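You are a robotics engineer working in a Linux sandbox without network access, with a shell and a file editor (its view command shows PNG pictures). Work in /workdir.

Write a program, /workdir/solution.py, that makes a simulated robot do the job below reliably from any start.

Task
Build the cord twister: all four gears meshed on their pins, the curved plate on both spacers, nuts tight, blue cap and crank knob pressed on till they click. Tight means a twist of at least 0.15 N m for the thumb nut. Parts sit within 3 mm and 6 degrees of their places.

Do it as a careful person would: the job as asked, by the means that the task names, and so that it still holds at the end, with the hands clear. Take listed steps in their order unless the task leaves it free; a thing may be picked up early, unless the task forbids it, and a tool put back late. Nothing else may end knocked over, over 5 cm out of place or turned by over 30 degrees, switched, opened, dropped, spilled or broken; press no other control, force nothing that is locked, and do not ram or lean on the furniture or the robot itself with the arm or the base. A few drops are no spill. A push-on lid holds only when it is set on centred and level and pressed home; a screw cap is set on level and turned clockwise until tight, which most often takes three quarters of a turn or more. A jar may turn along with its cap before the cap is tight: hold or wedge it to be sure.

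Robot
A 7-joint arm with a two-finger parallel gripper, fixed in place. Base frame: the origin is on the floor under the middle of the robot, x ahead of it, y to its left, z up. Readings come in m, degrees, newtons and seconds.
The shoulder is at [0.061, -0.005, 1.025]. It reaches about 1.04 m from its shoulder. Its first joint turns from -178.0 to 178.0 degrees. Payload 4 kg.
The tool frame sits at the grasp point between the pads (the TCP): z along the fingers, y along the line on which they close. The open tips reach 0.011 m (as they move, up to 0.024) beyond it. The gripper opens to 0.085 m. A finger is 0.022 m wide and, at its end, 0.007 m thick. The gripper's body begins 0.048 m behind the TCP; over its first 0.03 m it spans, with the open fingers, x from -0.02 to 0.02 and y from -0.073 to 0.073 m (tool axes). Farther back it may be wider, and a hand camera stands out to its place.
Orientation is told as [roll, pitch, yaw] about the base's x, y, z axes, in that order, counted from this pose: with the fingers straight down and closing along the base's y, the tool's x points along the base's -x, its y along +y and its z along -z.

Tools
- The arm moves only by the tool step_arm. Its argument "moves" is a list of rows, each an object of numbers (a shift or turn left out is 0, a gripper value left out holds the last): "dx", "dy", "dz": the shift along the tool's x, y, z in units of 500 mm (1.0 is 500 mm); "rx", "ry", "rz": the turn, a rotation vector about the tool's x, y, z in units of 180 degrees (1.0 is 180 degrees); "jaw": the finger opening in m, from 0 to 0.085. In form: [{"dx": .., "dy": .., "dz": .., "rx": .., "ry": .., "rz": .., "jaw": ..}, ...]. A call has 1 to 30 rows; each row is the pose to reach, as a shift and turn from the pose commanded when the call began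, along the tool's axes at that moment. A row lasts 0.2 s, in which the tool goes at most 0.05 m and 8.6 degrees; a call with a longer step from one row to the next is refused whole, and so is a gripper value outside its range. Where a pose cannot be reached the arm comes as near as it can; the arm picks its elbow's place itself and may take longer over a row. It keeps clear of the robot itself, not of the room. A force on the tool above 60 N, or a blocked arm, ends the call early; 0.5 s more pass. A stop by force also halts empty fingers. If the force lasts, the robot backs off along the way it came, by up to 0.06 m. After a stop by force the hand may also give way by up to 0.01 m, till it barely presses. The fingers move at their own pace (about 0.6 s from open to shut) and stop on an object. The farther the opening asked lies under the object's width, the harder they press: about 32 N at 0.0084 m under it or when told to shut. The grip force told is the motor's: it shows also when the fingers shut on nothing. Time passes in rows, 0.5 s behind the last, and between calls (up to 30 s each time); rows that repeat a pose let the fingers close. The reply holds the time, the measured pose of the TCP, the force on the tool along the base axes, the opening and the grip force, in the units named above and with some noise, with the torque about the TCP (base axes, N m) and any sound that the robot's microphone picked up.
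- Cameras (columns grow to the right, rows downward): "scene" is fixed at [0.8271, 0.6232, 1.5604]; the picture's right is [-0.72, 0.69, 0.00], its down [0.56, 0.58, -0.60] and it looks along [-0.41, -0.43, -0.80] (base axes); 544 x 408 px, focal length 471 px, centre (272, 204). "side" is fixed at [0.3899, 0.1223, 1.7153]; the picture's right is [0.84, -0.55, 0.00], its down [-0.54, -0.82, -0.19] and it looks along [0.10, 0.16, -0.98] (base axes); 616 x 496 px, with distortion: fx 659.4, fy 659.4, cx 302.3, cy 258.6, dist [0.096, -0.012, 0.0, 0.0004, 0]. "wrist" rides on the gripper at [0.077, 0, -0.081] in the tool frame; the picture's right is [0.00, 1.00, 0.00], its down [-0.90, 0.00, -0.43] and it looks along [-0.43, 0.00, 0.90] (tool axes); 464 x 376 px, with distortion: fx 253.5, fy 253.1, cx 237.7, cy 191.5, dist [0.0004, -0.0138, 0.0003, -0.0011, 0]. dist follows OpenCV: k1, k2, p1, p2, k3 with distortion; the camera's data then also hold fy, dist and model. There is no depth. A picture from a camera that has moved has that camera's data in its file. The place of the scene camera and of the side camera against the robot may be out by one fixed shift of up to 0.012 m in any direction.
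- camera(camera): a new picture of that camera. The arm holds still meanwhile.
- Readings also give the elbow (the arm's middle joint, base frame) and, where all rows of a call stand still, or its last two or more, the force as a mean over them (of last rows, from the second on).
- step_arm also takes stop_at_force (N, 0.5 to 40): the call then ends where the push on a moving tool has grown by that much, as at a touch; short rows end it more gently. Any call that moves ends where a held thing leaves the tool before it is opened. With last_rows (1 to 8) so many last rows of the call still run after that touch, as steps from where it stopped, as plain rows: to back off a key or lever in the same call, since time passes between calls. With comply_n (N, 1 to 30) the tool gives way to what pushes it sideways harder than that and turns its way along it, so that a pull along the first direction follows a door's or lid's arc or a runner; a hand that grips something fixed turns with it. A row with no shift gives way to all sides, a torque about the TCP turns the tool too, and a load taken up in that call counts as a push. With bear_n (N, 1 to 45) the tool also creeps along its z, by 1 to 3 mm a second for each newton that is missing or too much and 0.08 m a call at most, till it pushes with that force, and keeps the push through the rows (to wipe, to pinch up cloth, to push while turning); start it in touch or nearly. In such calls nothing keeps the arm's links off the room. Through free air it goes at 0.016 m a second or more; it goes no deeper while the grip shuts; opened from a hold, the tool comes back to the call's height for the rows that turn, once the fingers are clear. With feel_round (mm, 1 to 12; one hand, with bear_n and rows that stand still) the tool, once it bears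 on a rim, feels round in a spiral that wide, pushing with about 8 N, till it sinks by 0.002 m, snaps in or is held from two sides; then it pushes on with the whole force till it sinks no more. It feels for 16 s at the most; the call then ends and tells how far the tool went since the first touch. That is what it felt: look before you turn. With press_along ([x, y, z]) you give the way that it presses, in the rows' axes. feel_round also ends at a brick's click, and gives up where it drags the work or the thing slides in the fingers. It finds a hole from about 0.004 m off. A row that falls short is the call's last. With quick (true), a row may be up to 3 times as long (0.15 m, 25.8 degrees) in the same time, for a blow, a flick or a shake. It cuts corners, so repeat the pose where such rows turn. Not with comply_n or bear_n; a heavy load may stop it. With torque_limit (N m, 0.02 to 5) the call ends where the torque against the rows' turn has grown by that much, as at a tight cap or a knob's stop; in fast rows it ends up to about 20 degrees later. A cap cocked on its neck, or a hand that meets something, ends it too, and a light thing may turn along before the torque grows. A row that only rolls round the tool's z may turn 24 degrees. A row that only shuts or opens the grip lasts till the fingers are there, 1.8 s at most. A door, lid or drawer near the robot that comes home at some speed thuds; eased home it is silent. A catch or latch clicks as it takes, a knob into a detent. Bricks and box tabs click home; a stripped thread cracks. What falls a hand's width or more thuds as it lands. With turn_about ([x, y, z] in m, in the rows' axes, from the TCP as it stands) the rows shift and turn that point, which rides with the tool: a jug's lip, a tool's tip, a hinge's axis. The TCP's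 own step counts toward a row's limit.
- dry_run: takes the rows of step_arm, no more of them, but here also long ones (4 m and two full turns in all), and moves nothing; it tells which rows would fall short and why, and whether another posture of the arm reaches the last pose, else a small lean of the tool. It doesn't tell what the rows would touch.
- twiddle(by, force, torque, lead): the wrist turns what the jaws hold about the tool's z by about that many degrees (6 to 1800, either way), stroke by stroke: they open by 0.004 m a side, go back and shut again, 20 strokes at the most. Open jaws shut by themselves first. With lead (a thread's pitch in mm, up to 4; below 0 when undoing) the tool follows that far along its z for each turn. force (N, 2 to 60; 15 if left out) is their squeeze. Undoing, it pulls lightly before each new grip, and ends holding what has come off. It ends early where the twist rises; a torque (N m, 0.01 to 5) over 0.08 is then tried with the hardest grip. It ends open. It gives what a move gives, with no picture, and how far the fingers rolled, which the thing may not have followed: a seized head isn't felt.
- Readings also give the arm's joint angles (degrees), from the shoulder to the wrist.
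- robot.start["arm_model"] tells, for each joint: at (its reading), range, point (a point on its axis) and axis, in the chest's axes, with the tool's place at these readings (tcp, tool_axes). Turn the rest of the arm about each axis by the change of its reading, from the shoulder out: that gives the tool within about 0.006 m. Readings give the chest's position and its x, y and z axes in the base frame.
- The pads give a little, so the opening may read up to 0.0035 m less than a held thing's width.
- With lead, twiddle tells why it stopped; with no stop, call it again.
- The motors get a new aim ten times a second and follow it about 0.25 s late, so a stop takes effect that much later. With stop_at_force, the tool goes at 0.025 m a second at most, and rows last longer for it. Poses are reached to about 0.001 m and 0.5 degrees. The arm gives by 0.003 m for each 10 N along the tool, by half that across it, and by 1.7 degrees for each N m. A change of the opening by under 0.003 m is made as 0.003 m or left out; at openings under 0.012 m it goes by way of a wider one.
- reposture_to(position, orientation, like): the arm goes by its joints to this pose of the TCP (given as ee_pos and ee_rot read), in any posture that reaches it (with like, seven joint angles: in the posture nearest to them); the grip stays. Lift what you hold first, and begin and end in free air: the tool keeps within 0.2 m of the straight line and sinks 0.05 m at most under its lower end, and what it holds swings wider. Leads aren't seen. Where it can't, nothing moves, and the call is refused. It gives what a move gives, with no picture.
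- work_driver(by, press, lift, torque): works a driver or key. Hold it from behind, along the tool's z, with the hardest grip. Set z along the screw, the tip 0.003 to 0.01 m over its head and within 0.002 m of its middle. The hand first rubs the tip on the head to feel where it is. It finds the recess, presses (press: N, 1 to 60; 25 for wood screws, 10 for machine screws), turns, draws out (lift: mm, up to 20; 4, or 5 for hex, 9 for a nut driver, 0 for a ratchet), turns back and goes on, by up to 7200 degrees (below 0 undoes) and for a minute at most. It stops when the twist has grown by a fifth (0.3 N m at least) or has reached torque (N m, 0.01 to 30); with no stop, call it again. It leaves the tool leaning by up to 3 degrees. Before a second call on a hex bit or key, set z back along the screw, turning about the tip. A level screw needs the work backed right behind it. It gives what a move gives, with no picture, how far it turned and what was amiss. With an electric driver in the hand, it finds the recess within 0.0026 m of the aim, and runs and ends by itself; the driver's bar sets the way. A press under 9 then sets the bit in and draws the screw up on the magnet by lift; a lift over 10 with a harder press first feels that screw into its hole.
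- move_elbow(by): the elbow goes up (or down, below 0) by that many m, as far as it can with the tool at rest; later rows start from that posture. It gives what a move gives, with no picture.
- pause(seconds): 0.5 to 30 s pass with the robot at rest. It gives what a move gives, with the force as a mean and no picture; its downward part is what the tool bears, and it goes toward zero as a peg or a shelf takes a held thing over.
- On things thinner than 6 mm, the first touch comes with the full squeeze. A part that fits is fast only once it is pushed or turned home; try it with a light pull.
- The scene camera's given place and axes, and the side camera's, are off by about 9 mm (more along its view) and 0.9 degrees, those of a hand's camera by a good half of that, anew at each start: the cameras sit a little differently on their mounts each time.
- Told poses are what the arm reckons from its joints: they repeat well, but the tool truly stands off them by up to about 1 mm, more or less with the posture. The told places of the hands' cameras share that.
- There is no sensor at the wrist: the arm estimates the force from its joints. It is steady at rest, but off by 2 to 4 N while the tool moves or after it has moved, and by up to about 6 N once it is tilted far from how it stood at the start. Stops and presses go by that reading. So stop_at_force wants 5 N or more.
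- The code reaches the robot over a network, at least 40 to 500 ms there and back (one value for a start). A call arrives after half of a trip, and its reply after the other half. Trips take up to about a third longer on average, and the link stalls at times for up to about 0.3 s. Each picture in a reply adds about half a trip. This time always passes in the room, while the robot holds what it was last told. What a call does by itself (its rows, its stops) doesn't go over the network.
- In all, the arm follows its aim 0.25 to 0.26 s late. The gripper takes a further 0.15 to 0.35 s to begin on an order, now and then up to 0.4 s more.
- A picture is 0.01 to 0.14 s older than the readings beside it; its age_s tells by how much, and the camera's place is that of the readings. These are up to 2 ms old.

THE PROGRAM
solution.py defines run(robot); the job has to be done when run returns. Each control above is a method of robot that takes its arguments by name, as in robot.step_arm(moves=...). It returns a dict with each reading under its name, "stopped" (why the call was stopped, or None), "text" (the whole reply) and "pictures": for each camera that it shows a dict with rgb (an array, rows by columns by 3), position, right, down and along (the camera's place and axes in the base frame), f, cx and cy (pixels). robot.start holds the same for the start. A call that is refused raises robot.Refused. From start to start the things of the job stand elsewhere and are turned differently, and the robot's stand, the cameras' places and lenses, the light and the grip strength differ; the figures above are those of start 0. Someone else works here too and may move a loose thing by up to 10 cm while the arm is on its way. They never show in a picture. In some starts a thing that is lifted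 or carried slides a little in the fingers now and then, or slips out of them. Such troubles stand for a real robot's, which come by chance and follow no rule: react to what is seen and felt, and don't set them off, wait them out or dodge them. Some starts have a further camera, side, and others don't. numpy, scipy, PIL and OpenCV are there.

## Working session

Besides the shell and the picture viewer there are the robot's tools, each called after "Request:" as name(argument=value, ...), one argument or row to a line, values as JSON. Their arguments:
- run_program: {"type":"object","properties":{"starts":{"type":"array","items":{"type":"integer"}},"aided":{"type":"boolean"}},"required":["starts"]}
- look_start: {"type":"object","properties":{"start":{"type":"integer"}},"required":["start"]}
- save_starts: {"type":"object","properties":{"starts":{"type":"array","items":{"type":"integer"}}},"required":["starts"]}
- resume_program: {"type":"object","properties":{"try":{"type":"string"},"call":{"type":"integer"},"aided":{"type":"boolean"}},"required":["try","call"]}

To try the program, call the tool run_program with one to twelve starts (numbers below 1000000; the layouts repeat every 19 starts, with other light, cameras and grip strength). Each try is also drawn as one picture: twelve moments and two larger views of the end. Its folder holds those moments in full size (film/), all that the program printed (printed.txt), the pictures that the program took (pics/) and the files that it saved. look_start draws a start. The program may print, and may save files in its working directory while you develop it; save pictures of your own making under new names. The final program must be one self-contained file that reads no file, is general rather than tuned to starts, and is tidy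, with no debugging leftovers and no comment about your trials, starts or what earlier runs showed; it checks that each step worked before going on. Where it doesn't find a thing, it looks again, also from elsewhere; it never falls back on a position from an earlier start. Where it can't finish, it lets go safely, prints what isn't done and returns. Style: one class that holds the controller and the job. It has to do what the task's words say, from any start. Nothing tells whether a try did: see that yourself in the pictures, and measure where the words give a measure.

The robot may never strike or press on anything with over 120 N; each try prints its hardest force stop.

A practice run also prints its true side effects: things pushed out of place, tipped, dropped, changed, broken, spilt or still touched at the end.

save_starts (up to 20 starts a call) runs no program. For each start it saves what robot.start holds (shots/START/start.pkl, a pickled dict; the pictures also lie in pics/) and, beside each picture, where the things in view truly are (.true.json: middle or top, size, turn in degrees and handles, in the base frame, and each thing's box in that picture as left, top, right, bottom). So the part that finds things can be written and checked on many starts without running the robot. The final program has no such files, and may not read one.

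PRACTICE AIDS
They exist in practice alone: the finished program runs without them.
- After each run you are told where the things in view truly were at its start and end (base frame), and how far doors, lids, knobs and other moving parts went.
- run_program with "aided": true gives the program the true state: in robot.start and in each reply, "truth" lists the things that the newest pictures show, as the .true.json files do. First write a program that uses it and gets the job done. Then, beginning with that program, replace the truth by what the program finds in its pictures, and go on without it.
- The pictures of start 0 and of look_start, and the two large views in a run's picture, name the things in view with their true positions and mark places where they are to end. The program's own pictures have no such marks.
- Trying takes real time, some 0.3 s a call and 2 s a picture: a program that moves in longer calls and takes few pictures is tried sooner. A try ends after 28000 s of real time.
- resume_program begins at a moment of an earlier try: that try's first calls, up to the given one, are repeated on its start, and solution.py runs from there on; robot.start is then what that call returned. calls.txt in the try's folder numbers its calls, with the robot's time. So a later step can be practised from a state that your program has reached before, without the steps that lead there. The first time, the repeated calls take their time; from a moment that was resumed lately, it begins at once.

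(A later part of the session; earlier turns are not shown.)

View /workdir/v/m0.png

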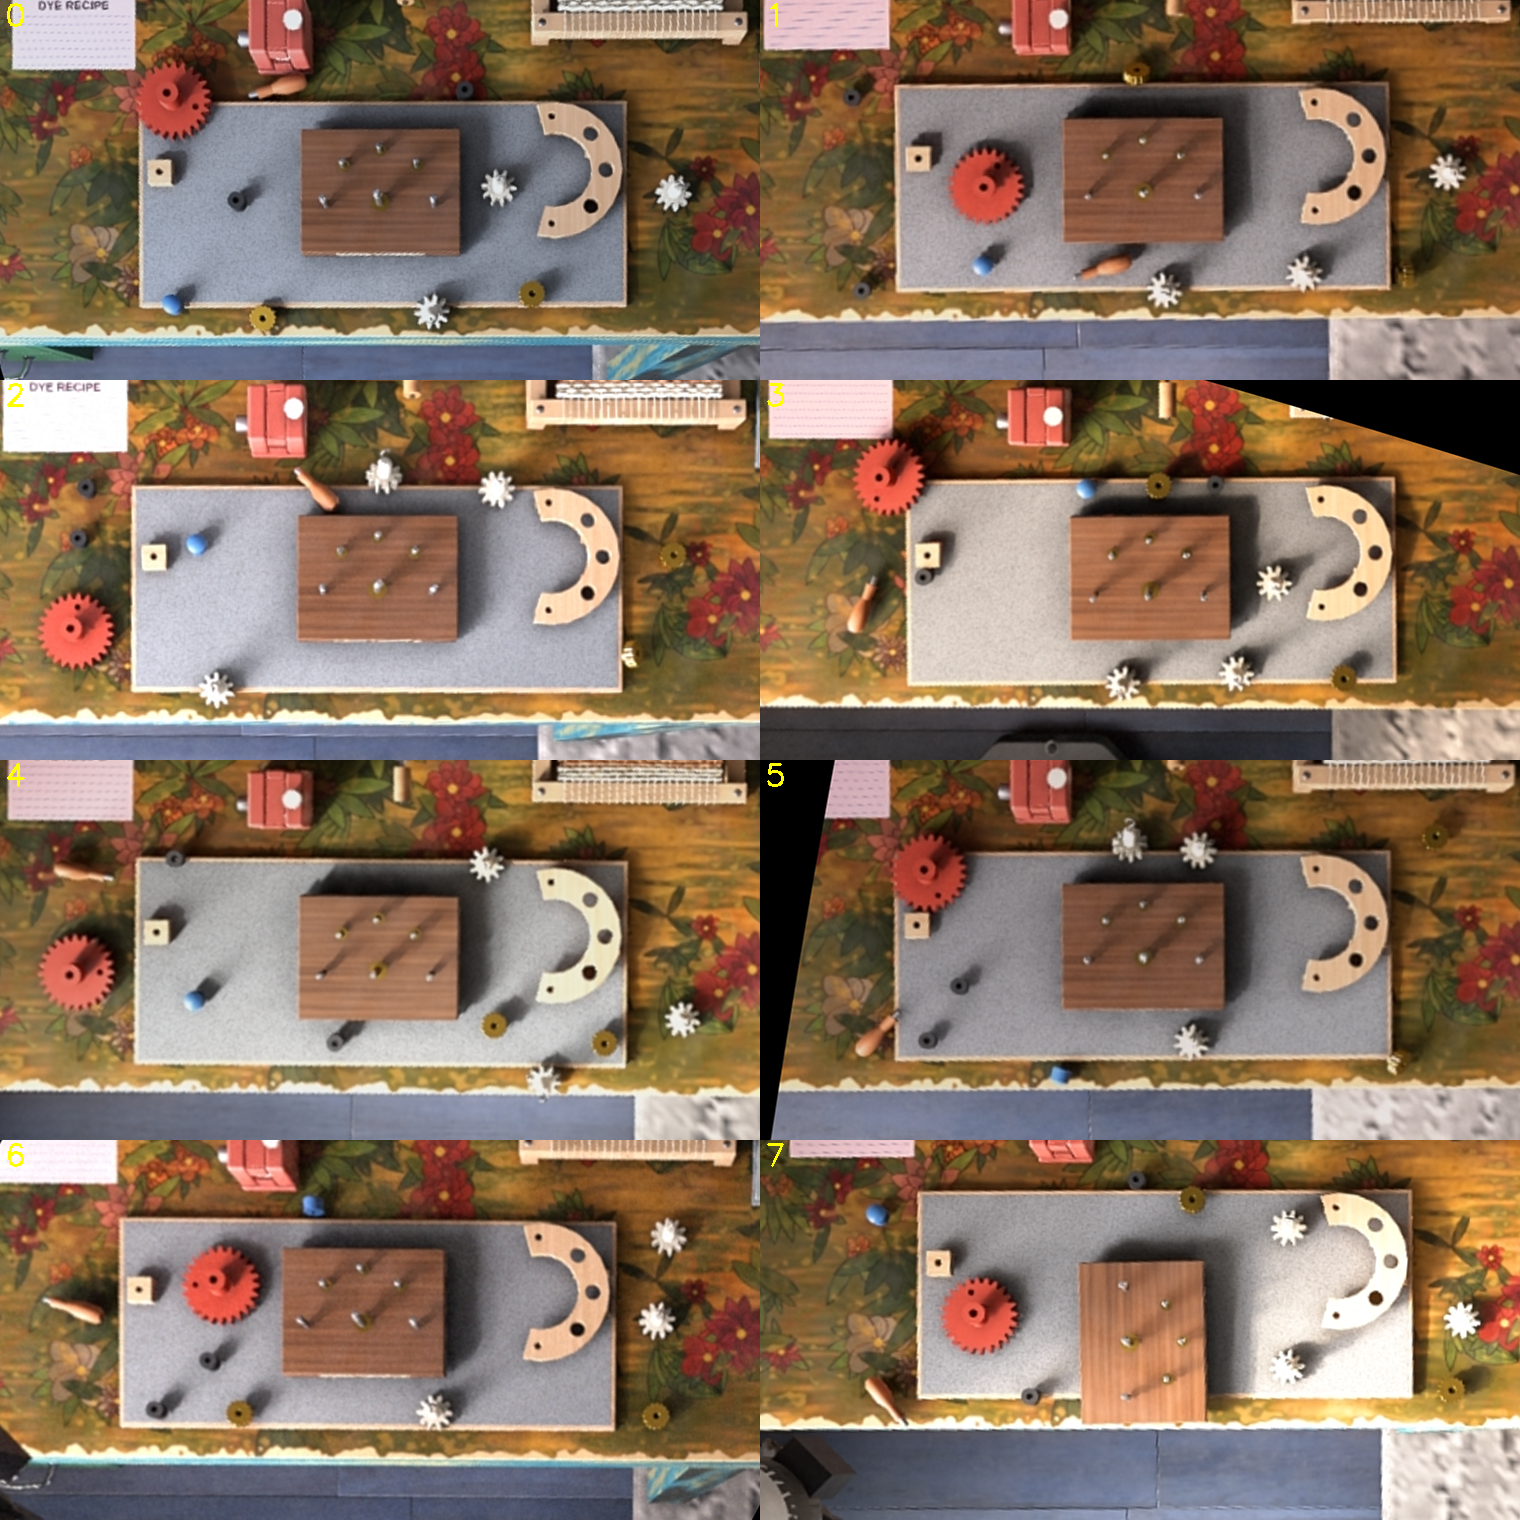

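View /workdir/v/m1.png

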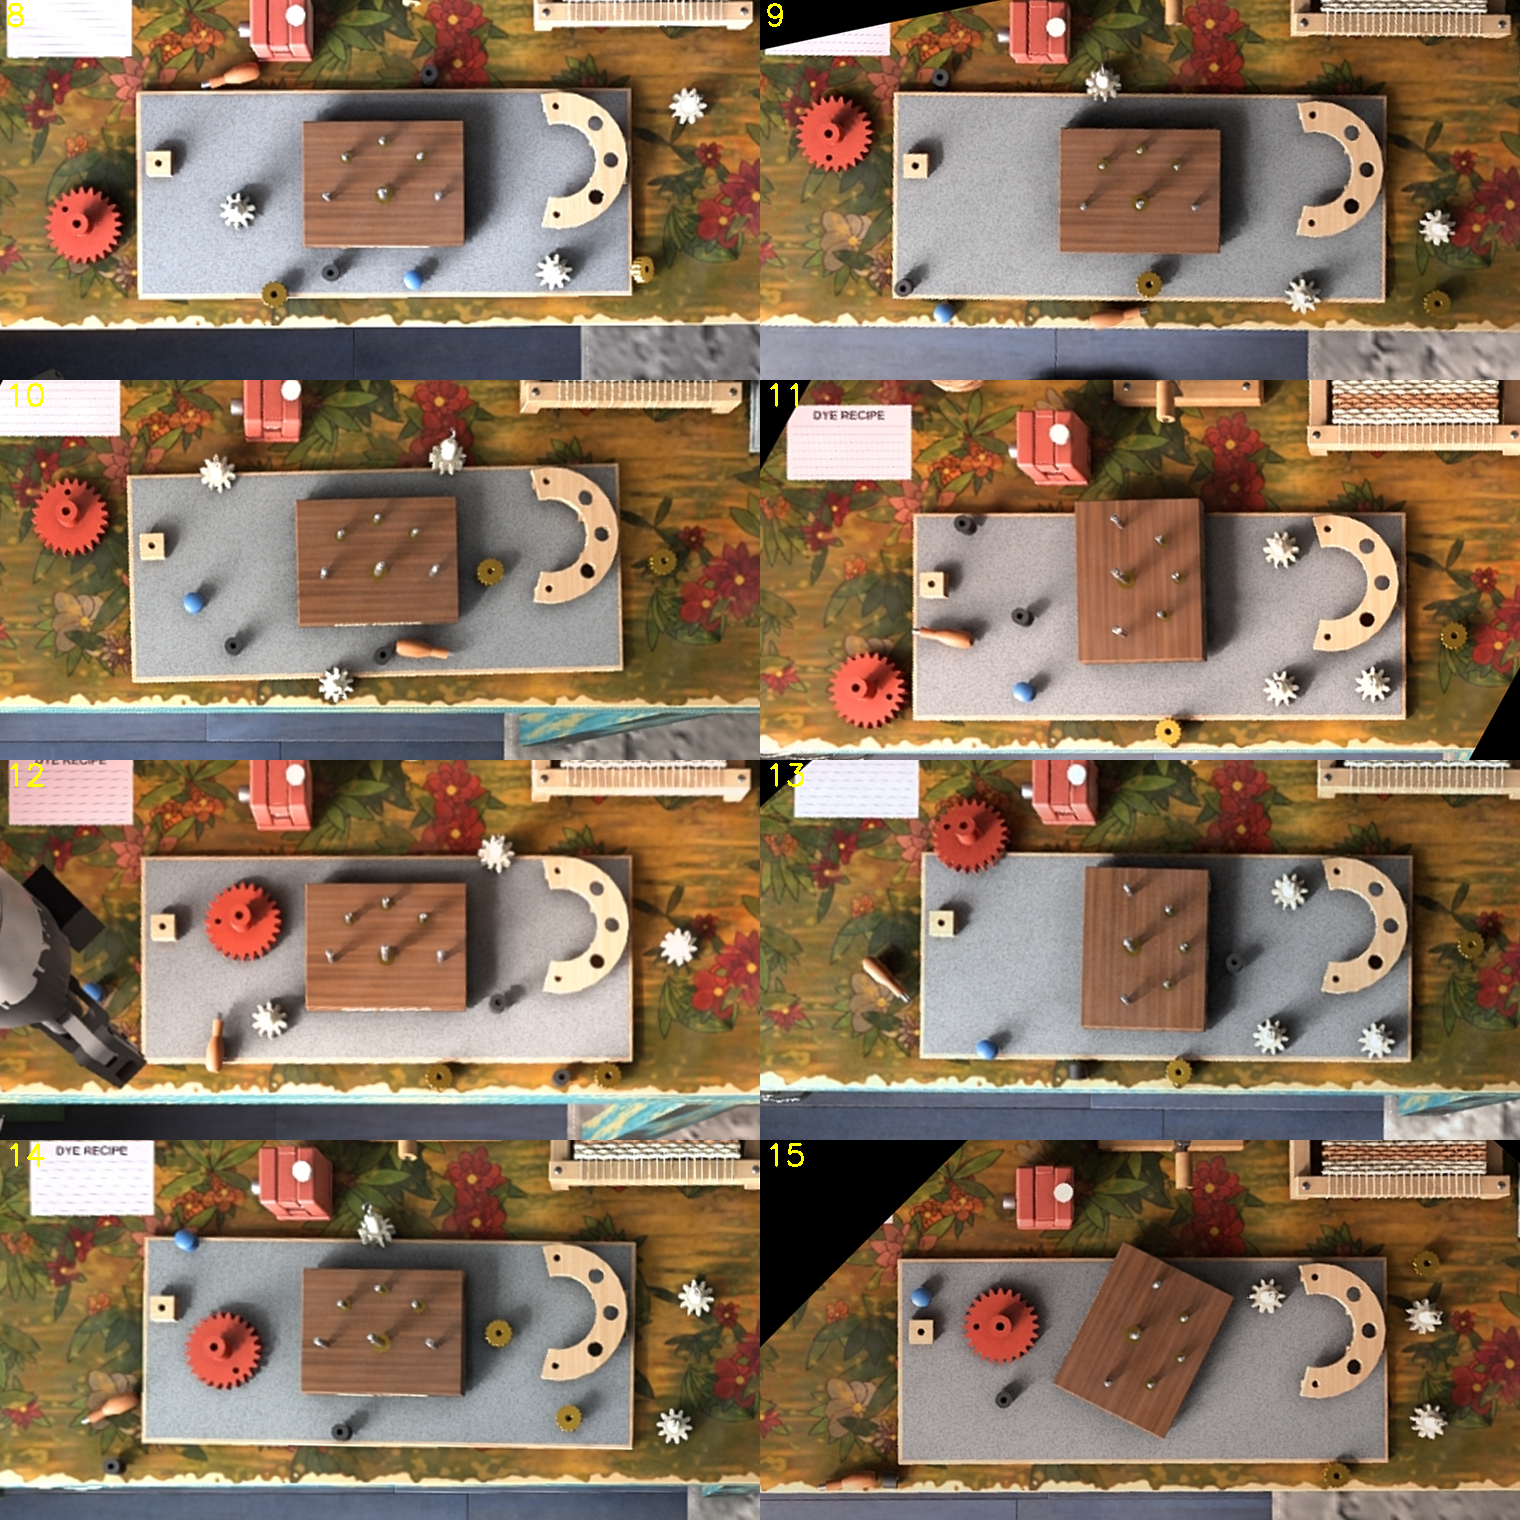

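View /workdir/v/m2.png

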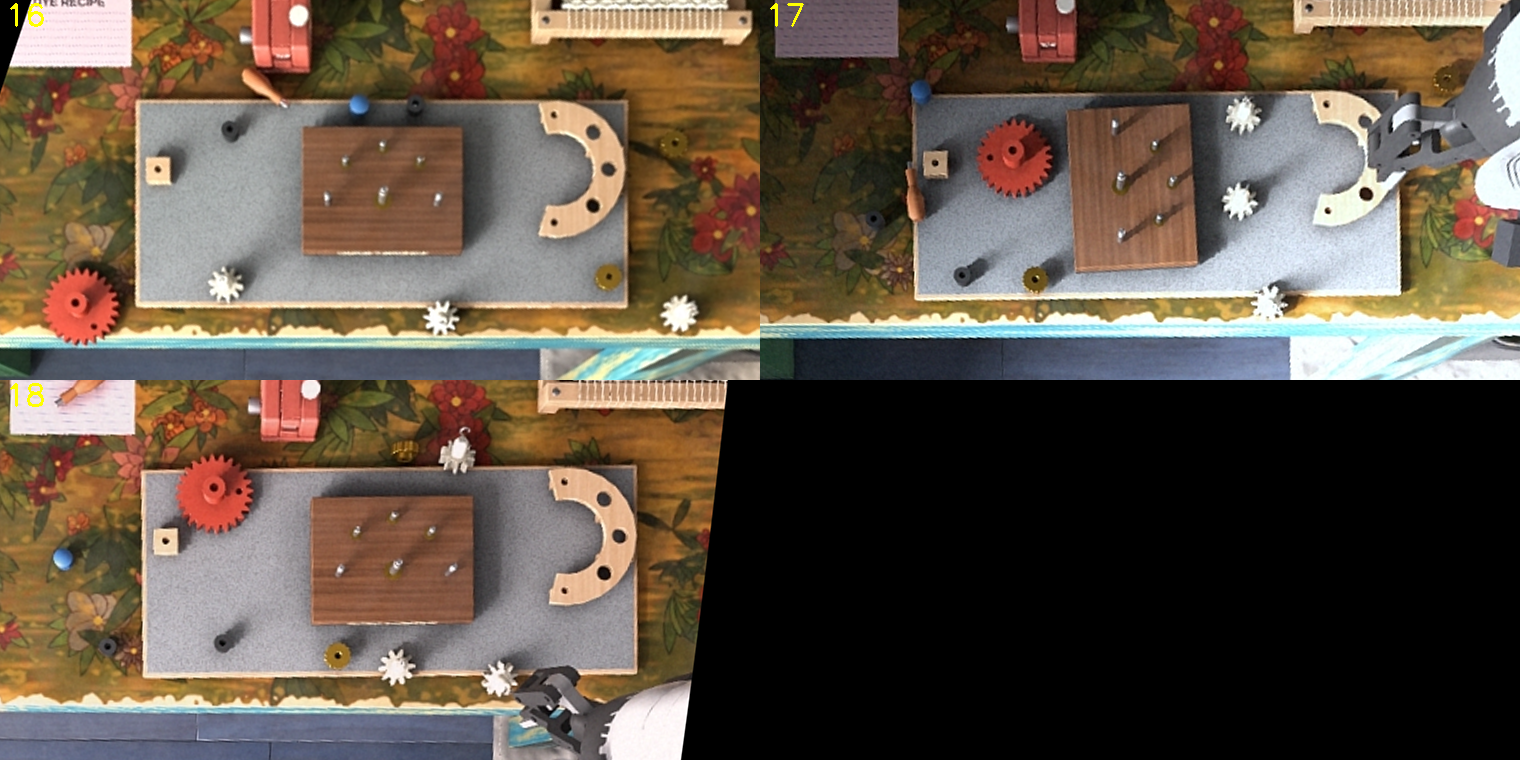

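```bash
cd /workdir; mkdir -p dev; cat > dev/core0.py <<'E'
import numpy as np, cv2, pickle, time, os
from scipy.spatial.transform import Rotation as Rot
R0=np.diag([-1.,1.,-1.])
def rmat(rpy): return Rot.from_euler('xyz',rpy,degrees=True).as_matrix()@R0
def rpy_of(R): return Rot.from_matrix(R@R0).as_euler('xyz',degrees=True)
class Arm:
    def __init__(s,robot):
        s.r=robot; s.take(robot.start); s.p=s.mp.copy(); s.R=s.mR.copy(); s.log=[]
    def take(s,o):
        s.o=o
        if 'ee_pos' in o:
            s.mp=np.array(o['ee_pos']); s.mR=rmat(o['ee_rot'])
        return o
    def go(s,p,R=None,jaw=None,step=0.04,ang=8,hold=0,**kw):
        p=np.array(p,float); R=s.R if R is None else R
        while True:
            d=s.R.T@(p-s.p); rv=Rot.from_matrix(s.R.T@R).as_rotvec(degrees=True)
            n=max(1,int(np.ceil(np.linalg.norm(d)/step)),int(np.ceil(np.linalg.norm(rv)/ang)))
            m=min(n,30-hold); rows=[]
            for i in list(range(1,m+1))+[m]*hold:
                f=i/n; row=dict(zip(('dx','dy','dz','rx','ry','rz'),map(float,[*(d*f/0.5),*(rv*f/180)])))
                if jaw is not None: row['jaw']=jaw
                rows.append(row)
            t=time.time()
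            o=s.take(s.r.step_arm(moves=rows,**kw))
            s.p=s.p+s.R@d*m/n; s.R=s.R@Rot.from_rotvec(rv*m/n,degrees=True).as_matrix()
            if o['stopped']: s.p=s.mp.copy(); s.R=s.mR.copy(); return o
            if m==n: return o
    def shot(s,tag='',cam='wrist'):
        o=s.r.camera(camera=cam); pic=o['pictures'][cam]
        s.log.append(dict(tag=tag,cam=cam,pic=pic,p=s.mp,R=s.mR,truth=o.get('truth'),w=s.o.get('grip_width')))
        return pic
    def save(s): pickle.dump(s.log,open('log.pkl','wb'))
E
cat dev/core0.py > solution.py; cat >> solution.py <<'E'
def run(robot):
    print(os.getcwd(), os.listdir('.'), os.path.exists('/workdir/dev/core0.py'), [m for m in dir(robot) if m[0]!='_'])
    a=Arm(robot)
    T=robot.start['truth']; print(type(T), T)
    t=time.time()
    o=a.go([0.5,0.35,1.0],rmat([0,0,45])); print(time.time()-t); print({k:v for k,v in o.items() if k not in('pictures','truth')}, list(o['pictures']))
    t=time.time()
    o=robot.camera(camera='wrist'); print(time.time()-t); print({k:v for k,v in o.items() if k not in('pictures','truth')}, list(o['pictures']))
    for yaw in (45,):
      for tgt in [(0.525,0.383,0.86),(0.442,0.601,0.82),(0.614,0.304,0.83),(0.416,0.482,0.80),(0.295,0.455,0.80),(0.528,0.535,0.84),(0.682,0.258,0.83),(0.56,0.204,0.80),(0.385,0.555,0.81)]:
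        a.go([*a.p[:2],0.9]); a.go([*tgt[:2],0.9],rmat([0,0,yaw])); o=a.go(tgt); print(tgt,o['ee_pos'],o['ee_rot'],o['joint angles'],o['force'])
        a.shot(str(tgt))
    a.go([*a.p[:2],0.95])
    a.save()
E
```

```text
(no output)
```

Request:
run_program(
  starts=[0],
  aided=true,
)

```text
start 0: the program ran to its end; ended at 58 s after 39 calls; force stops 0; side effects: none; picture: runs/003_start0/film.png
truly, at the start (base frame, m): twister base middle [0.525, 0.383, 0.788], turned -45.0 degrees; big red gear middle [0.442, 0.601, 0.773], turned -62.0 degrees; white hook gear middle [0.614, 0.304, 0.782], turned 165.0 degrees; white hook gear middle [0.738, 0.176, 0.773], turned -89.0 degrees; white hook gear middle [0.472, 0.259, 0.778], turned -40.0 degrees; black spacer middle [0.66, 0.4, 0.757], turned -173.0 degrees; black spacer middle [0.416, 0.482, 0.766], turned 80.0 degrees; curved keeper plate middle [0.682, 0.258, 0.77], turned -135.0 degrees; thumb nut middle [0.351, 0.382, 0.758], turned -17.0 degrees; thumb nut middle [0.56, 0.204, 0.766], turned -58.0 degrees; blue hub cap middle [0.295, 0.455, 0.766], turned -131.0 degrees; crank knob middle [0.528, 0.539, 0.758], turned 61.0 degrees
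truly, at the end (base frame, m): twister base middle [0.525, 0.383, 0.788], turned -45.0 degrees; big red gear middle [0.442, 0.601, 0.773], turned -62.0 degrees; white hook gear middle [0.614, 0.304, 0.782], turned 165.0 degrees; white hook gear middle [0.738, 0.176, 0.773], turned -89.0 degrees; white hook gear middle [0.472, 0.259, 0.778], turned -40.0 degrees; black spacer middle [0.66, 0.4, 0.757], turned -173.0 degrees; black spacer middle [0.416, 0.482, 0.766], turned 80.0 degrees; curved keeper plate middle [0.682, 0.258, 0.77], turned -135.0 degrees; thumb nut middle [0.351, 0.382, 0.758], turned -17.0 degrees; thumb nut middle [0.56, 0.204, 0.766], turned -58.0 degrees; blue hub cap middle [0.295, 0.455, 0.766], turned -131.0 degrees; crank knob middle [0.528, 0.539, 0.758], turned 61.0 degrees; counter key middle [0.578, 0.553, 0.807], slid to -0.0 (shut 0.0, open 0.005); number wheel middle [0.56, 0.566, 0.777], turned to -0.0 degrees (shut 0.0, open 360.0); row counter middle [0.565, 0.566, 0.775], turned -45.0 degrees; grey felt board middle [0.52, 0.379, 0.76], turned -45.0 degrees
truly, parts that move: winder crank turns from 0 (shut) to 360 (open) degrees: 0 at the start, 0 to 0 on the way, 0 at the end; counter key slides from 0 (shut) to 5 (open) mm: -0 at the start, -0 to -0 on the way, -0 at the end; number wheel turns from 0 (shut) to 360 (open) degrees: -0 at the start, -0 to -0 on the way, -0 at the end
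 0.014], 'yaw': -58.0, 'tilt': 0, 'foot_top_z': [0.759, 0.773]}, {'name': 'blue hub cap', 'centre': [0.295, 0.455, 0.766], 'size': [0.019, 0.019, 0.015], 'yaw': -131.0, 'tilt': 0, 'foot_top_z': [0.759, 0.774]}, {'name': 'crank knob', 'centre': [0.528, 0.539, 0.758], 'size': [0.017, 0.017, 0.06], 'yaw': 61.0, 'tilt': 90, 'foot_top_z': [0.747, 0.77]}]
2.275865077972412
{'stopped': None, 'text': "t: 3.0\nee_pos: [0.5001, 0.3502, 1.0005]\nee_rot: [0.1, -0.1, 45.0]\nforce: [0.4, -0.7, 0.5]\nft_torque: [0.08, -0.08, 0.09]\ngrip_width: 0.0851\ngripper_force: 0.0\njoint angles: [42.9, 36.7, 9.3, 63.0, -5.8, 80.6, -169.5]\nelbow: [0.2489, 0.1681, 1.3609]\njoints allow a turn about the tool's z of: [10.0, -360.0]\nchest position: [0.0, -0.0002, 1.0249]\nchest axes: [[1.0, 0.0001, 0.0], [-0.0001, 1.0, 0.0], [0.0, 0.0, 1.0]]", 't': 3.0, 'ee_pos': [0.5001, 0.3502, 1.0005], 'ee_rot': [0.1, -0.1, 45.0], 'force': [0.4, -0.7, 0.5], 'ft_torque': [0.08, -0.08, 0.09], 'grip_width': 0.0851, 'gripper_force': 0.0, 'joint angles': [42.9, 36.7, 9.3, 63.0, -5.8, 80.6, -169.5], 'elbow': [0.2489, 0.1681, 1.3609], "joints allow a turn about the tool's z of": [10.0, -360.0], 'chest position': [0.0, -0.0002, 1.0249], 'chest axes': [[1.0, 0.0001, 0.0], [-0.0001, 1.0, 0.0], [0.0, 0.0, 1.0]]} []
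0.982170581817627
{'stopped': None, 'text': 'taken', 'taken': ''} ['wrist']
(0.525, 0.383, 0.86) [0.5249, 0.3828, 0.8605] [0.0, 0.0, 45.0] [43.9, 48.8, 9.6, 66.3, -8.0, 65.5, -169.2] [0.4, -0.7, 0.3]
(0.442, 0.601, 0.82) [0.4525, 0.5741, 0.8201] [0.1, -0.1, 45.2] [72.3, 80.9, 93.3, 36.5, -87.3, 99.2, -170.1] [0.9, 0.5, -0.2]
(0.614, 0.304, 0.83) [0.6241, 0.2771, 0.8292] [0.0, -0.2, 45.2] [53.6, 77.7, 91.1, 62.1, -79.8, 96.6, -125.6] [-0.8, -0.5, -0.2]
(0.416, 0.482, 0.8) [0.4265, 0.4547, 0.7991] [0.1, -0.1, 45.2] [84.0, 78.4, 89.3, 76.1, -78.7, 92.1, -142.5] [0.7, -1.0, -0.2]
(0.295, 0.455, 0.8) [0.3052, 0.4277, 0.7988] [0.1, -0.2, 45.2] [101.3, 77.5, 92.6, 97.6, -77.4, 90.8, -138.2] [-0.3, 0.6, 0.4]
(0.528, 0.535, 0.84) [0.5378, 0.508, 0.8397] [0.1, -0.1, 45.2] [61.9, 77.1, 84.5, 33.4, -78.5, 97.7, -163.1] [-0.4, -1.0, -0.1]
(0.682, 0.258, 0.83) [0.692, 0.2314, 0.8288] [0.1, -0.2, 45.2] [40.7, 77.7, 87.3, 46.2, -79.4, 96.5, -129.0] [-0.2, -0.5, 0.5]
(0.56, 0.204, 0.8) [0.5706, 0.177, 0.7981] [0.0, -0.1, 45.2] [56.2, 77.1, 89.5, 86.9, -77.2, 90.2, -104.1] [0.2, -0.4, 0.9]
(0.385, 0.555, 0.81) [0.3955, 0.5276, 0.8098] [0.1, -0.2, 45.2] [85.6, 79.8, 91.8, 64.0, -81.8, 95.9, -155.8] [0.2, -0.5, -0.2]
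```

```bash
cd /workdir; ls -R runs/003_start0 | head -60; head -c 600 runs/003_start0/printed.txt; echo; cat runs/003_start0/calls.txt | cut -c1-300
```

```text
runs/003_start0:
calls.txt
film
film.png
log.pkl
pics
printed.txt
solution.py

runs/003_start0/film:
00_0s.png
01_5s.png
02_14s.png
03_20s.png
04_25s.png
05_30s.png
06_30s.png
07_37s.png
08_42s.png
09_48s.png
10_54s.png
11_58s.png

runs/003_start0/pics:
000_scene.json
000_scene.png
000_side.json
000_side.png
000_wrist.json
000_wrist.png
002_wrist.json
002_wrist.png
007_wrist.json
007_wrist.png
012_wrist.json
012_wrist.png
017_wrist.json
017_wrist.png
022_wrist.json
022_wrist.png
027_wrist.json
027_wrist.png
032_wrist.json
032_wrist.png
037_wrist.json
037_wrist.png
042_wrist.json
042_wrist.png
047_wrist.json
047_wrist.png
/workdir/runs/003_start0 ['.link', 'solution.py', 'printed.txt', 'pics'] True ['Refused', 'start']
<class 'list'> [{'name': 'twister base', 'centre': [0.525, 0.383, 0.788], 'size': [0.16, 0.124, 0.059], 'yaw': -45.0, 'tilt': 0, 'foot_top_z': [0.759, 0.818]}, {'name': 'big red gear', 'centre': [0.442, 0.601, 0.773], 'size': [0.077, 0.077, 0.028], 'yaw': -62.0, 'tilt': 0, 'foot_top_z': [0.759, 0.787]}, {'name': 'white hook gear', 'centre': [0.614, 0.304, 0.782], 'size': [0.035, 0.034, 0.046], 'yaw': 165.0, 'tilt': 0, 'foot_top_z': [0.759, 0.805]}, {'name': 'white hook gear', 'centre': [0.738, 0.
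1 3.0 s step_arm
2 3.5 s camera
3 5.0 s step_arm
4 6.3 s step_arm
5 7.5 s step_arm
6 7.9 s camera
7 9.2 s step_arm
8 13.8 s step_arm
9 15.2 s step_arm
10 15.5 s camera
11 17.1 s step_arm
12 19.9 s step_arm
13 21.1 s step_arm
14 21.5 s camera
15 22.9 s step_arm
16 25.1 s step_arm
17 26.6 s step_arm
18 26.9 s camera
19 28.6 s step_arm
20 30.2 s step_arm
21 31.8 s step_arm
22 32.1 s camera
23 33.9 s step_arm
24 36.5 s step_arm
25 37.8 s step_arm
26 38.2 s camera
27 39.6 s step_arm
28 42.0 s step_arm
29 43.3 s step_arm
30 43.6 s camera
31 45.0 s step_arm
32 46.9 s step_arm
33 48.3 s step_arm
34 48.7 s camera
35 50.5 s step_arm
36 54.1 s step_arm
37 55.6 s step_arm
38 56.0 s camera
39 57.7 s step_arm
```

View /workdir/runs/003_start0/film.png

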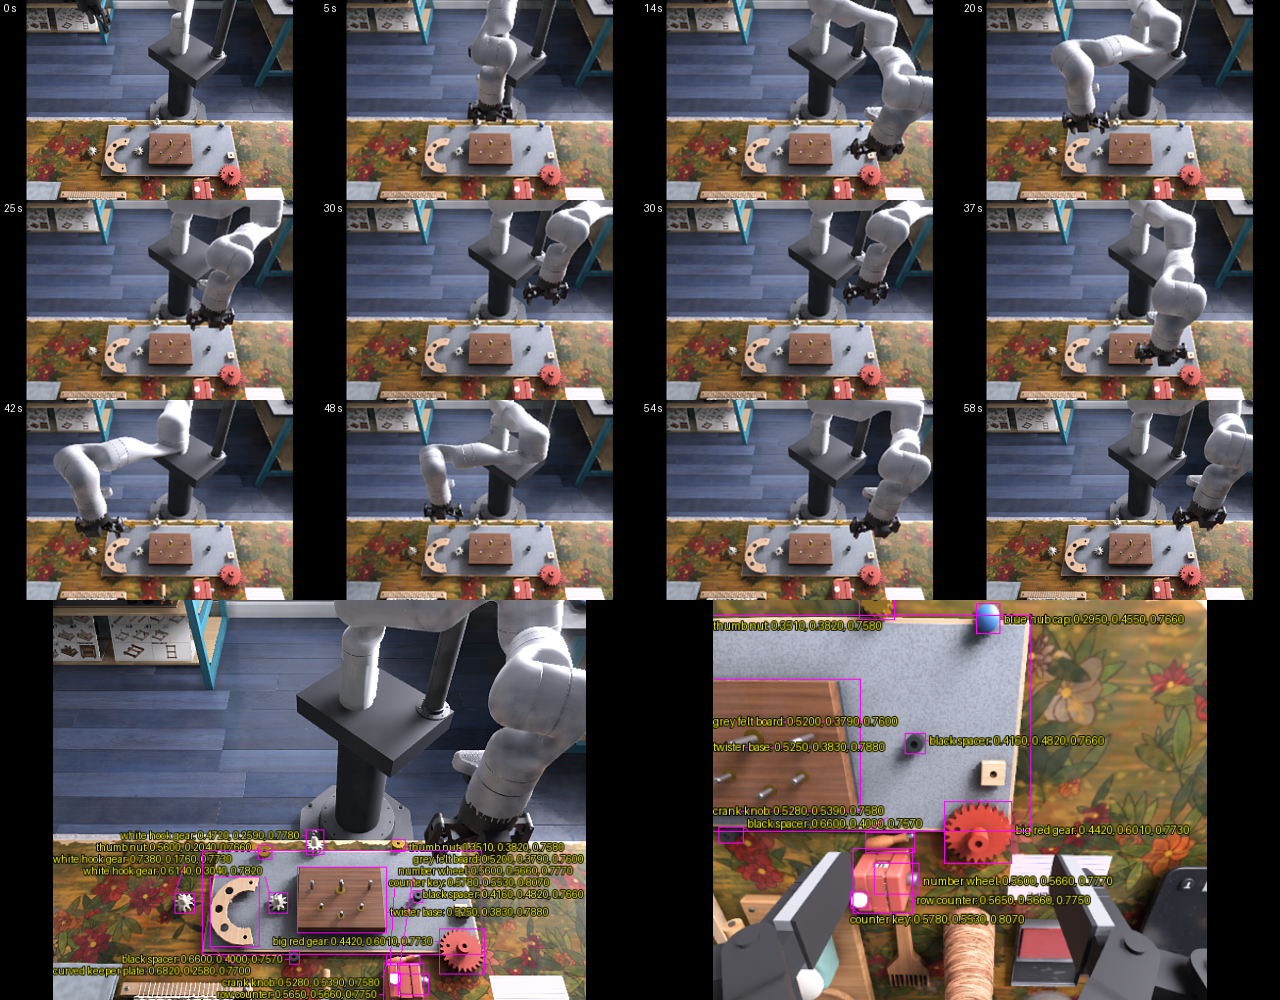

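```bash
cd /workdir; cat > dev/sheet.py <<'E'
import sys,pickle,cv2,numpy as np
def sheet(ims,out,cols=3,sc=1.0,labels=None):
    r=[]
    for i,im in enumerate(ims):
        im=cv2.resize(im,None,fx=sc,fy=sc,interpolation=cv2.INTER_CUBIC).copy()
        if labels: cv2.putText(im,str(labels[i]),(4,16),0,0.5,(255,255,0),1)
        r.append(im)
    h=max(i.shape[0] for i in r); w=max(i.shape[1] for i in r)
    r=[np.pad(i,((0,h-i.shape[0]),(0,w-i.shape[1]),(0,0))) for i in r]
    while len(r)%cols: r.append(r[0]*0)
    cv2.imwrite(out,np.vstack([np.hstack(r[i:i+cols]) for i in range(0,len(r),cols)])[...,::-1])
if __name__=='__main__':
    L=pickle.load(open(sys.argv[1]+'/log.pkl','rb'))
    a,b=int(sys.argv[2]),int(sys.argv[3]); cols=int(sys.argv[4]); sc=float(sys.argv[5])
    sheet([l['pic']['rgb'] for l in L[a:b]],'v/s.png',cols,sc,[f"{a+i} {l['tag']}" for i,l in enumerate(L[a:b])])
E
python3 dev/sheet.py runs/003_start0 0 9 3 1.2
```

```text
(no output)
```

View /workdir/v/s.png

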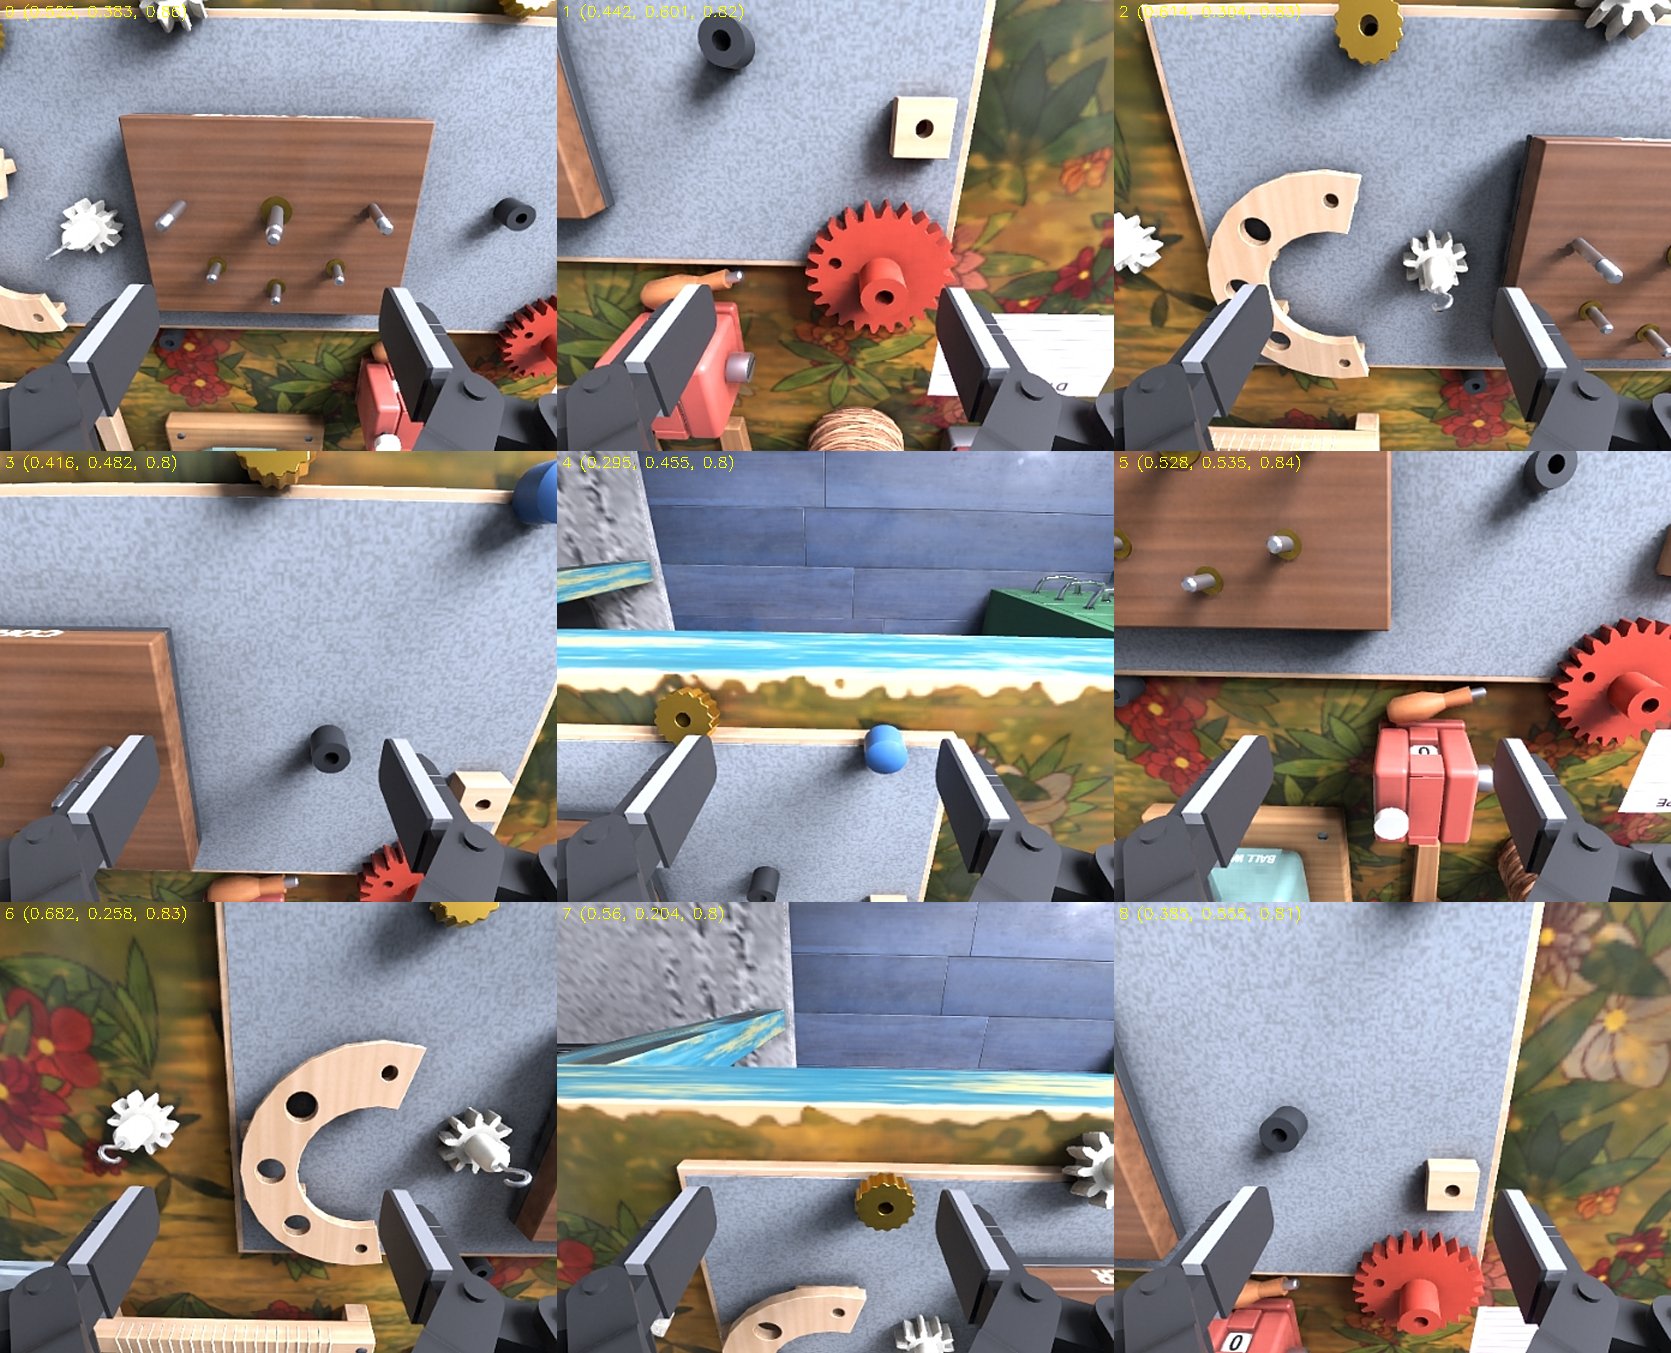

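```bash
cd /workdir; cat > dev/core0.py <<'E'
import numpy as np, cv2, pickle, time, os
from scipy.spatial.transform import Rotation as Rot
R0=np.diag([-1.,1.,-1.])
def rmat(rpy): return Rot.from_euler('xyz',rpy,degrees=True).as_matrix()@R0
def rpy_of(R): return Rot.from_matrix(R@R0).as_euler('xyz',degrees=True)
def RZ(a): return Rot.from_euler('z',a,degrees=True).as_matrix()
def RY(a): return Rot.from_euler('y',a,degrees=True).as_matrix()
def down(yaw,lean=0): return RZ(yaw)@R0@RY(lean)
def wrap(a): return (a+180)%360-180
class Arm:
    def __init__(s,robot):
        s.r=robot; s.take(robot.start); s.log=[]
    def take(s,o):
        s.o=o
        s.p=np.array(o['ee_pos']); s.R=rmat(o['ee_rot']); s.q=np.array(o['joint angles'])
        return o
    def rows(s,poses,jaw=None,**kw):
        rows=[]
        for p,R in poses:
            row=dict(zip(('dx','dy','dz','rx','ry','rz'),map(float,[*(s.R.T@(p-s.p)/0.5),*(Rot.from_matrix(s.R.T@R).as_rotvec()/np.pi)])))
            if jaw is not None: row['jaw']=jaw
            rows.append(row)
        return s.take(s.r.step_arm(moves=rows,**kw))
    def go(s,p,R=None,jaw=None,step=0.04,ang=8,hold=0,free=False,**kw):
        p=np.array(p,float); R=s.R if R is None else R
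        for k in range(6):
            D=Rot.from_matrix(s.R.T@R)
            q=D.as_quat(); tw=np.degrees(2*np.arctan2(q[2],q[3])); tw=wrap(tw)
            sw=Rot.from_matrix(D.as_matrix()@RZ(-tw)).as_rotvec(degrees=True)
            if free:
                az=lambda v: np.degrees(np.arctan2(v[1],v[0]-0.06))
                j=s.q[6]-tw-(az(p)-az(s.p))
                tw+= j-wrap(j)
            n=max(1,int(np.ceil(np.linalg.norm(p-s.p)/step)),int(np.ceil(np.hypot(np.linalg.norm(sw),tw)/ang)))
            m=min(n,20 if n>30-hold else 30)
            o=s.rows([(s.p+(p-s.p)*i/n, s.R@Rot.from_rotvec(sw*i/n,degrees=True).as_matrix()@RZ(tw*i/n)) for i in list(range(1,m+1))+[m]*hold],jaw,**kw)
            if o['stopped']: print('STOP',o['stopped']); return o
            if m==n: return o
    def shot(s,tag='',cam='wrist'):
        o=s.r.camera(camera=cam); pic=o['pictures'][cam]
        s.log.append(dict(tag=tag,cam=cam,pic=pic,p=s.p,R=s.R,q=s.q,truth=o.get('truth'),w=s.o.get('grip_width')))
        return pic
    def save(s): pickle.dump(s.log,open('log.pkl','wb'))
E
cat dev/core0.py > solution.py; cat >> solution.py <<'E'
def run(robot):
    a=Arm(robot)
    a.go([0.5,0.35,1.0],down(-135),free=True)
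    def view(tag,c,yaw,lean,dist,zmin,zs=0.90):
        R=down(yaw,lean); c=np.array(c)
        cam=R@np.array([0.077,0,-0.081]); al=R@np.array([-0.55,0,0.835])
        p=c-al*dist-cam
        if p[2]<zmin: p=p-al*(zmin-p[2])/-al[2]
        a.go([*a.p[:2],max(zs,a.p[2])]); a.go([*p[:2],max(zs,p[2])],R,free=True); o=a.go(p,hold=1)
        print(tag,yaw,lean,np.round(a.p-p,4),o['ee_rot'],o['joint angles'])
        a.shot(f'{tag} {yaw} {lean}')
    for yaw in (-135,-45,10,-225,-280):
        view('base',(0.525,0.383,0.79),yaw,0,0.16,0.84)
    for yaw in (-135,-45,-225):
        view('base',(0.525,0.383,0.79),yaw,25,0.14,0.845)
    for yaw in (-45,-225):
        view('base',(0.525,0.383,0.79),yaw,-28,0.16,0.85)
    for tag,c,zm,yaws in [('red',(0.442,0.601,0.773),0.81,(-10,120)),('hook',(0.738,0.176,0.77),0.82,(0,100)),('spacer',(0.416,0.482,0.766),0.80,(20,110)),('cap',(0.295,0.455,0.766),0.80,(20,130)),('nut',(0.56,0.204,0.766),0.80,(-10,80)),('plate',(0.682,0.258,0.77),0.83,(0,100)),('knob',(0.528,0.539,0.758),0.83,(10,100))]:
        for yaw in yaws:
            view(tag,c,yaw,0,0.11,zm)
        view(tag,c,yaws[0],-25,0.11,zm+0.005)
        view(tag,c,yaws[1],25,0.11,zm+0.005)
    a.shot('scene','scene'); a.shot('side','side')
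    a.go([*a.p[:2],0.95])
    a.save()
E
```

```text
(no output)
```

Request:
run_program(
  starts=[0],
  aided=true,
)

```text
start 0: the program ran to its end; ended at 407 s after 178 calls; force stops 0; side effects: none; picture: runs/004_start0/film.png
truly, at the start (base frame, m): twister base middle [0.525, 0.383, 0.788], turned -45.0 degrees; big red gear middle [0.442, 0.601, 0.773], turned -62.0 degrees; white hook gear middle [0.614, 0.304, 0.782], turned 165.0 degrees; white hook gear middle [0.738, 0.176, 0.773], turned -89.0 degrees; white hook gear middle [0.472, 0.259, 0.778], turned -40.0 degrees; black spacer middle [0.66, 0.4, 0.757], turned -173.0 degrees; black spacer middle [0.416, 0.482, 0.766], turned 80.0 degrees; curved keeper plate middle [0.682, 0.258, 0.77], turned -135.0 degrees; thumb nut middle [0.351, 0.382, 0.758], turned -17.0 degrees; thumb nut middle [0.56, 0.204, 0.766], turned -58.0 degrees; blue hub cap middle [0.295, 0.455, 0.766], turned -131.0 degrees; crank knob middle [0.528, 0.539, 0.758], turned 61.0 degrees
truly, at the end (base frame, m): twister base middle [0.525, 0.383, 0.788], turned -45.0 degrees; big red gear middle [0.442, 0.601, 0.773], turned -62.0 degrees; white hook gear middle [0.614, 0.304, 0.782], turned 165.0 degrees; white hook gear middle [0.738, 0.176, 0.773], turned -89.0 degrees; white hook gear middle [0.472, 0.259, 0.778], turned -40.0 degrees; black spacer middle [0.66, 0.4, 0.757], turned -173.0 degrees; black spacer middle [0.416, 0.482, 0.766], turned 80.0 degrees; curved keeper plate middle [0.682, 0.258, 0.77], turned -135.0 degrees; thumb nut middle [0.351, 0.382, 0.758], turned -17.0 degrees; thumb nut middle [0.56, 0.204, 0.766], turned -58.0 degrees; blue hub cap middle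 [0.295, 0.455, 0.766], turned -131.0 degrees; crank knob middle [0.528, 0.539, 0.758], turned 61.0 degrees; counter key middle [0.578, 0.553, 0.807], slid to -0.0 (shut 0.0, open 0.005); number wheel middle [0.56, 0.566, 0.777], turned to -0.0 degrees (shut 0.0, open 360.0); row counter middle [0.565, 0.566, 0.775], turned -45.0 degrees; winder crank middle [0.676, 0.492, 0.837], turned to 0.0 degrees (shut 0.0, open 360.0)
truly, parts that move: winder crank turns from 0 (shut) to 360 (open) degrees: 0 at the start, 0 to 0 on the way, 0 at the end; counter key slides from 0 (shut) to 5 (open) mm: -0 at the start, -0 to -0 on the way, -0 at the end; number wheel turns from 0 (shut) to 360 (open) degrees: -0 at the start, -0 to -0 on the way, -0 at the end; winder spindle turns from 0 (shut) to 360 (open) degrees: 0 at the start, 0 to 0 on the way, 0 at the end; yellow weft row slides from 0 (shut) to 90 (open) mm: 60 at the start, 60 to 60 on the way, 60 at the end
5 [-0.0006 -0.0002 -0.0001] [22.5, -4.7, -109.8] [69.6, 78.7, 17.1, 12.5, 6.0, 92.1, 5.4]
hook 0 0 [ 0.0004 -0.0012 -0.001 ] [-0.1, 0.1, -0.1] [7.8, 68.6, -27.3, 35.1, 25.7, 80.0, 156.5]
hook 100 0 [-0.     -0.0002 -0.0003] [-0.1, -0.1, 100.1] [13.8, 67.7, 0.8, 32.4, -0.9, 79.7, -93.2]
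hook 0 -25 [-0.0011 -0.0003 -0.0007] [0.2, -24.9, -0.2] [-0.9, 51.1, -35.9, 87.6, 63.9, 38.7, 112.9]
hook 100 25 [-0.     -0.0002 -0.0006] [2.4, 24.4, 107.7] [27.6, 75.3, 13.8, 19.2, 10.6, 90.9, -96.6]
spacer 20 0 [0.0001 0.0003 0.0004] [-0.2, 0.0, 19.5] [35.1, 60.1, -41.3, 68.4, 39.2, 65.3, 121.8]
spacer 110 0 [-0.0003  0.0001 -0.0012] [-0.1, 0.0, 110.1] [61.1, 53.2, 15.3, 70.4, -14.3, 58.1, -114.1]
spacer 20 -25 [ 0.0002 -0.0011 -0.0007] [-0.2, -24.8, 20.4] [46.3, 46.5, -27.7, 99.0, 68.4, 39.5, 81.4]
spacer 110 25 [ 0.0001  0.     -0.0004] [-0.1, 24.8, 110.1] [69.4, 68.3, 20.0, 40.8, 0.5, 88.3, -129.0]
cap 20 0 [-0.0004  0.0007 -0.0005] [0.1, -0.1, 19.6] [37.4, 52.6, -44.6, 90.1, 42.7, 55.3, 103.7]
cap 130 0 [-0.0002 -0.0008  0.0002] [-0.3, 0.0, 129.9] [70.0, 43.4, 11.8, 92.0, -11.3, 45.5, -103.5]
cap 20 -25 [-0.0005 -0.0001 -0.001 ] [0.0, -24.9, 19.5] [60.2, 40.8, -25.1, 112.1, 71.5, 39.4, 60.2]
cap 130 25 [ 0.0006 -0.0006 -0.0003] [0.1, 24.9, 130.3] [86.0, 53.6, 19.8, 75.8, 5.6, 65.9, -124.6]
nut -10 0 [-0.0002  0.0003 -0.0004] [0.0, -0.1, -10.2] [2.0, 52.5, -37.0, 83.9, 35.5, 55.5, 121.3]
nut 80 0 [ 0.0004 -0.0003 -0.0001] [0.1, 0.0, 80.1] [35.6, 47.6, 23.6, 85.5, -22.2, 51.6, -104.8]
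nut -10 -25 [-0.0008 -0.0004 -0.0002] [0.0, -25.1, -10.0] [22.7, 39.2, -15.7, 111.8, 70.3, 28.6, 73.5]
nut 80 25 [-0.0005  0.0002 -0.0004] [-0.3, 25.2, 80.0] [47.3, 60.8, 31.7, 63.2, -7.4, 76.2, -123.8]
plate 0 0 [-0.0003 -0.0004 -0.0001] [0.2, 0.0, -0.5] [11.9, 62.7, -32.1, 49.2, 29.3, 74.2, 142.9]
plate 100 0 [-0.0005  0.001   0.0017] [-0.1, 0.0, 100.1] [25.6, 61.0, 13.3, 45.7, -12.1, 74.2, -95.7]
plate 0 -25 [-0.0014  0.     -0.0007] [0.1, -24.9, 0.0] [14.2, 44.9, -27.8, 94.2, 60.4, 37.0, 101.3]
plate 100 25 [ 0.0001 -0.0003 -0.0004] [-0.2, 25.1, 99.9] [36.7, 73.4, 18.8, 22.4, 5.6, 93.7, -109.8]
knob 10 0 [-0.0009 -0.0006 -0.0017] [-0.2, 0.0, 9.9] [45.7, 67.7, -19.1, 33.2, 18.0, 80.9, 133.8]
knob 100 0 [-0.0005 -0.0002 -0.0009] [-0.1, -0.1, 100.2] [49.8, 66.9, 9.7, 32.4, -9.0, 80.8, -124.3]
knob 10 -25 [0.     0.0001 0.    ] [0.0, -25.1, 10.3] [48.5, 51.3, -27.3, 79.1, 56.6, 51.5, 90.2]
knob 100 25 [-0.0222 -0.008   0.0428] [17.4, 7.3, -159.9] [58.3, 77.5, 2.4, 2.3, 16.3, 104.8, -35.2]
```

```bash
cd /workdir; r=$(ls -d runs/* | tail -1); python3 dev/sheet.py $r 0 10 3 1.2
```

```text
(no output)
```

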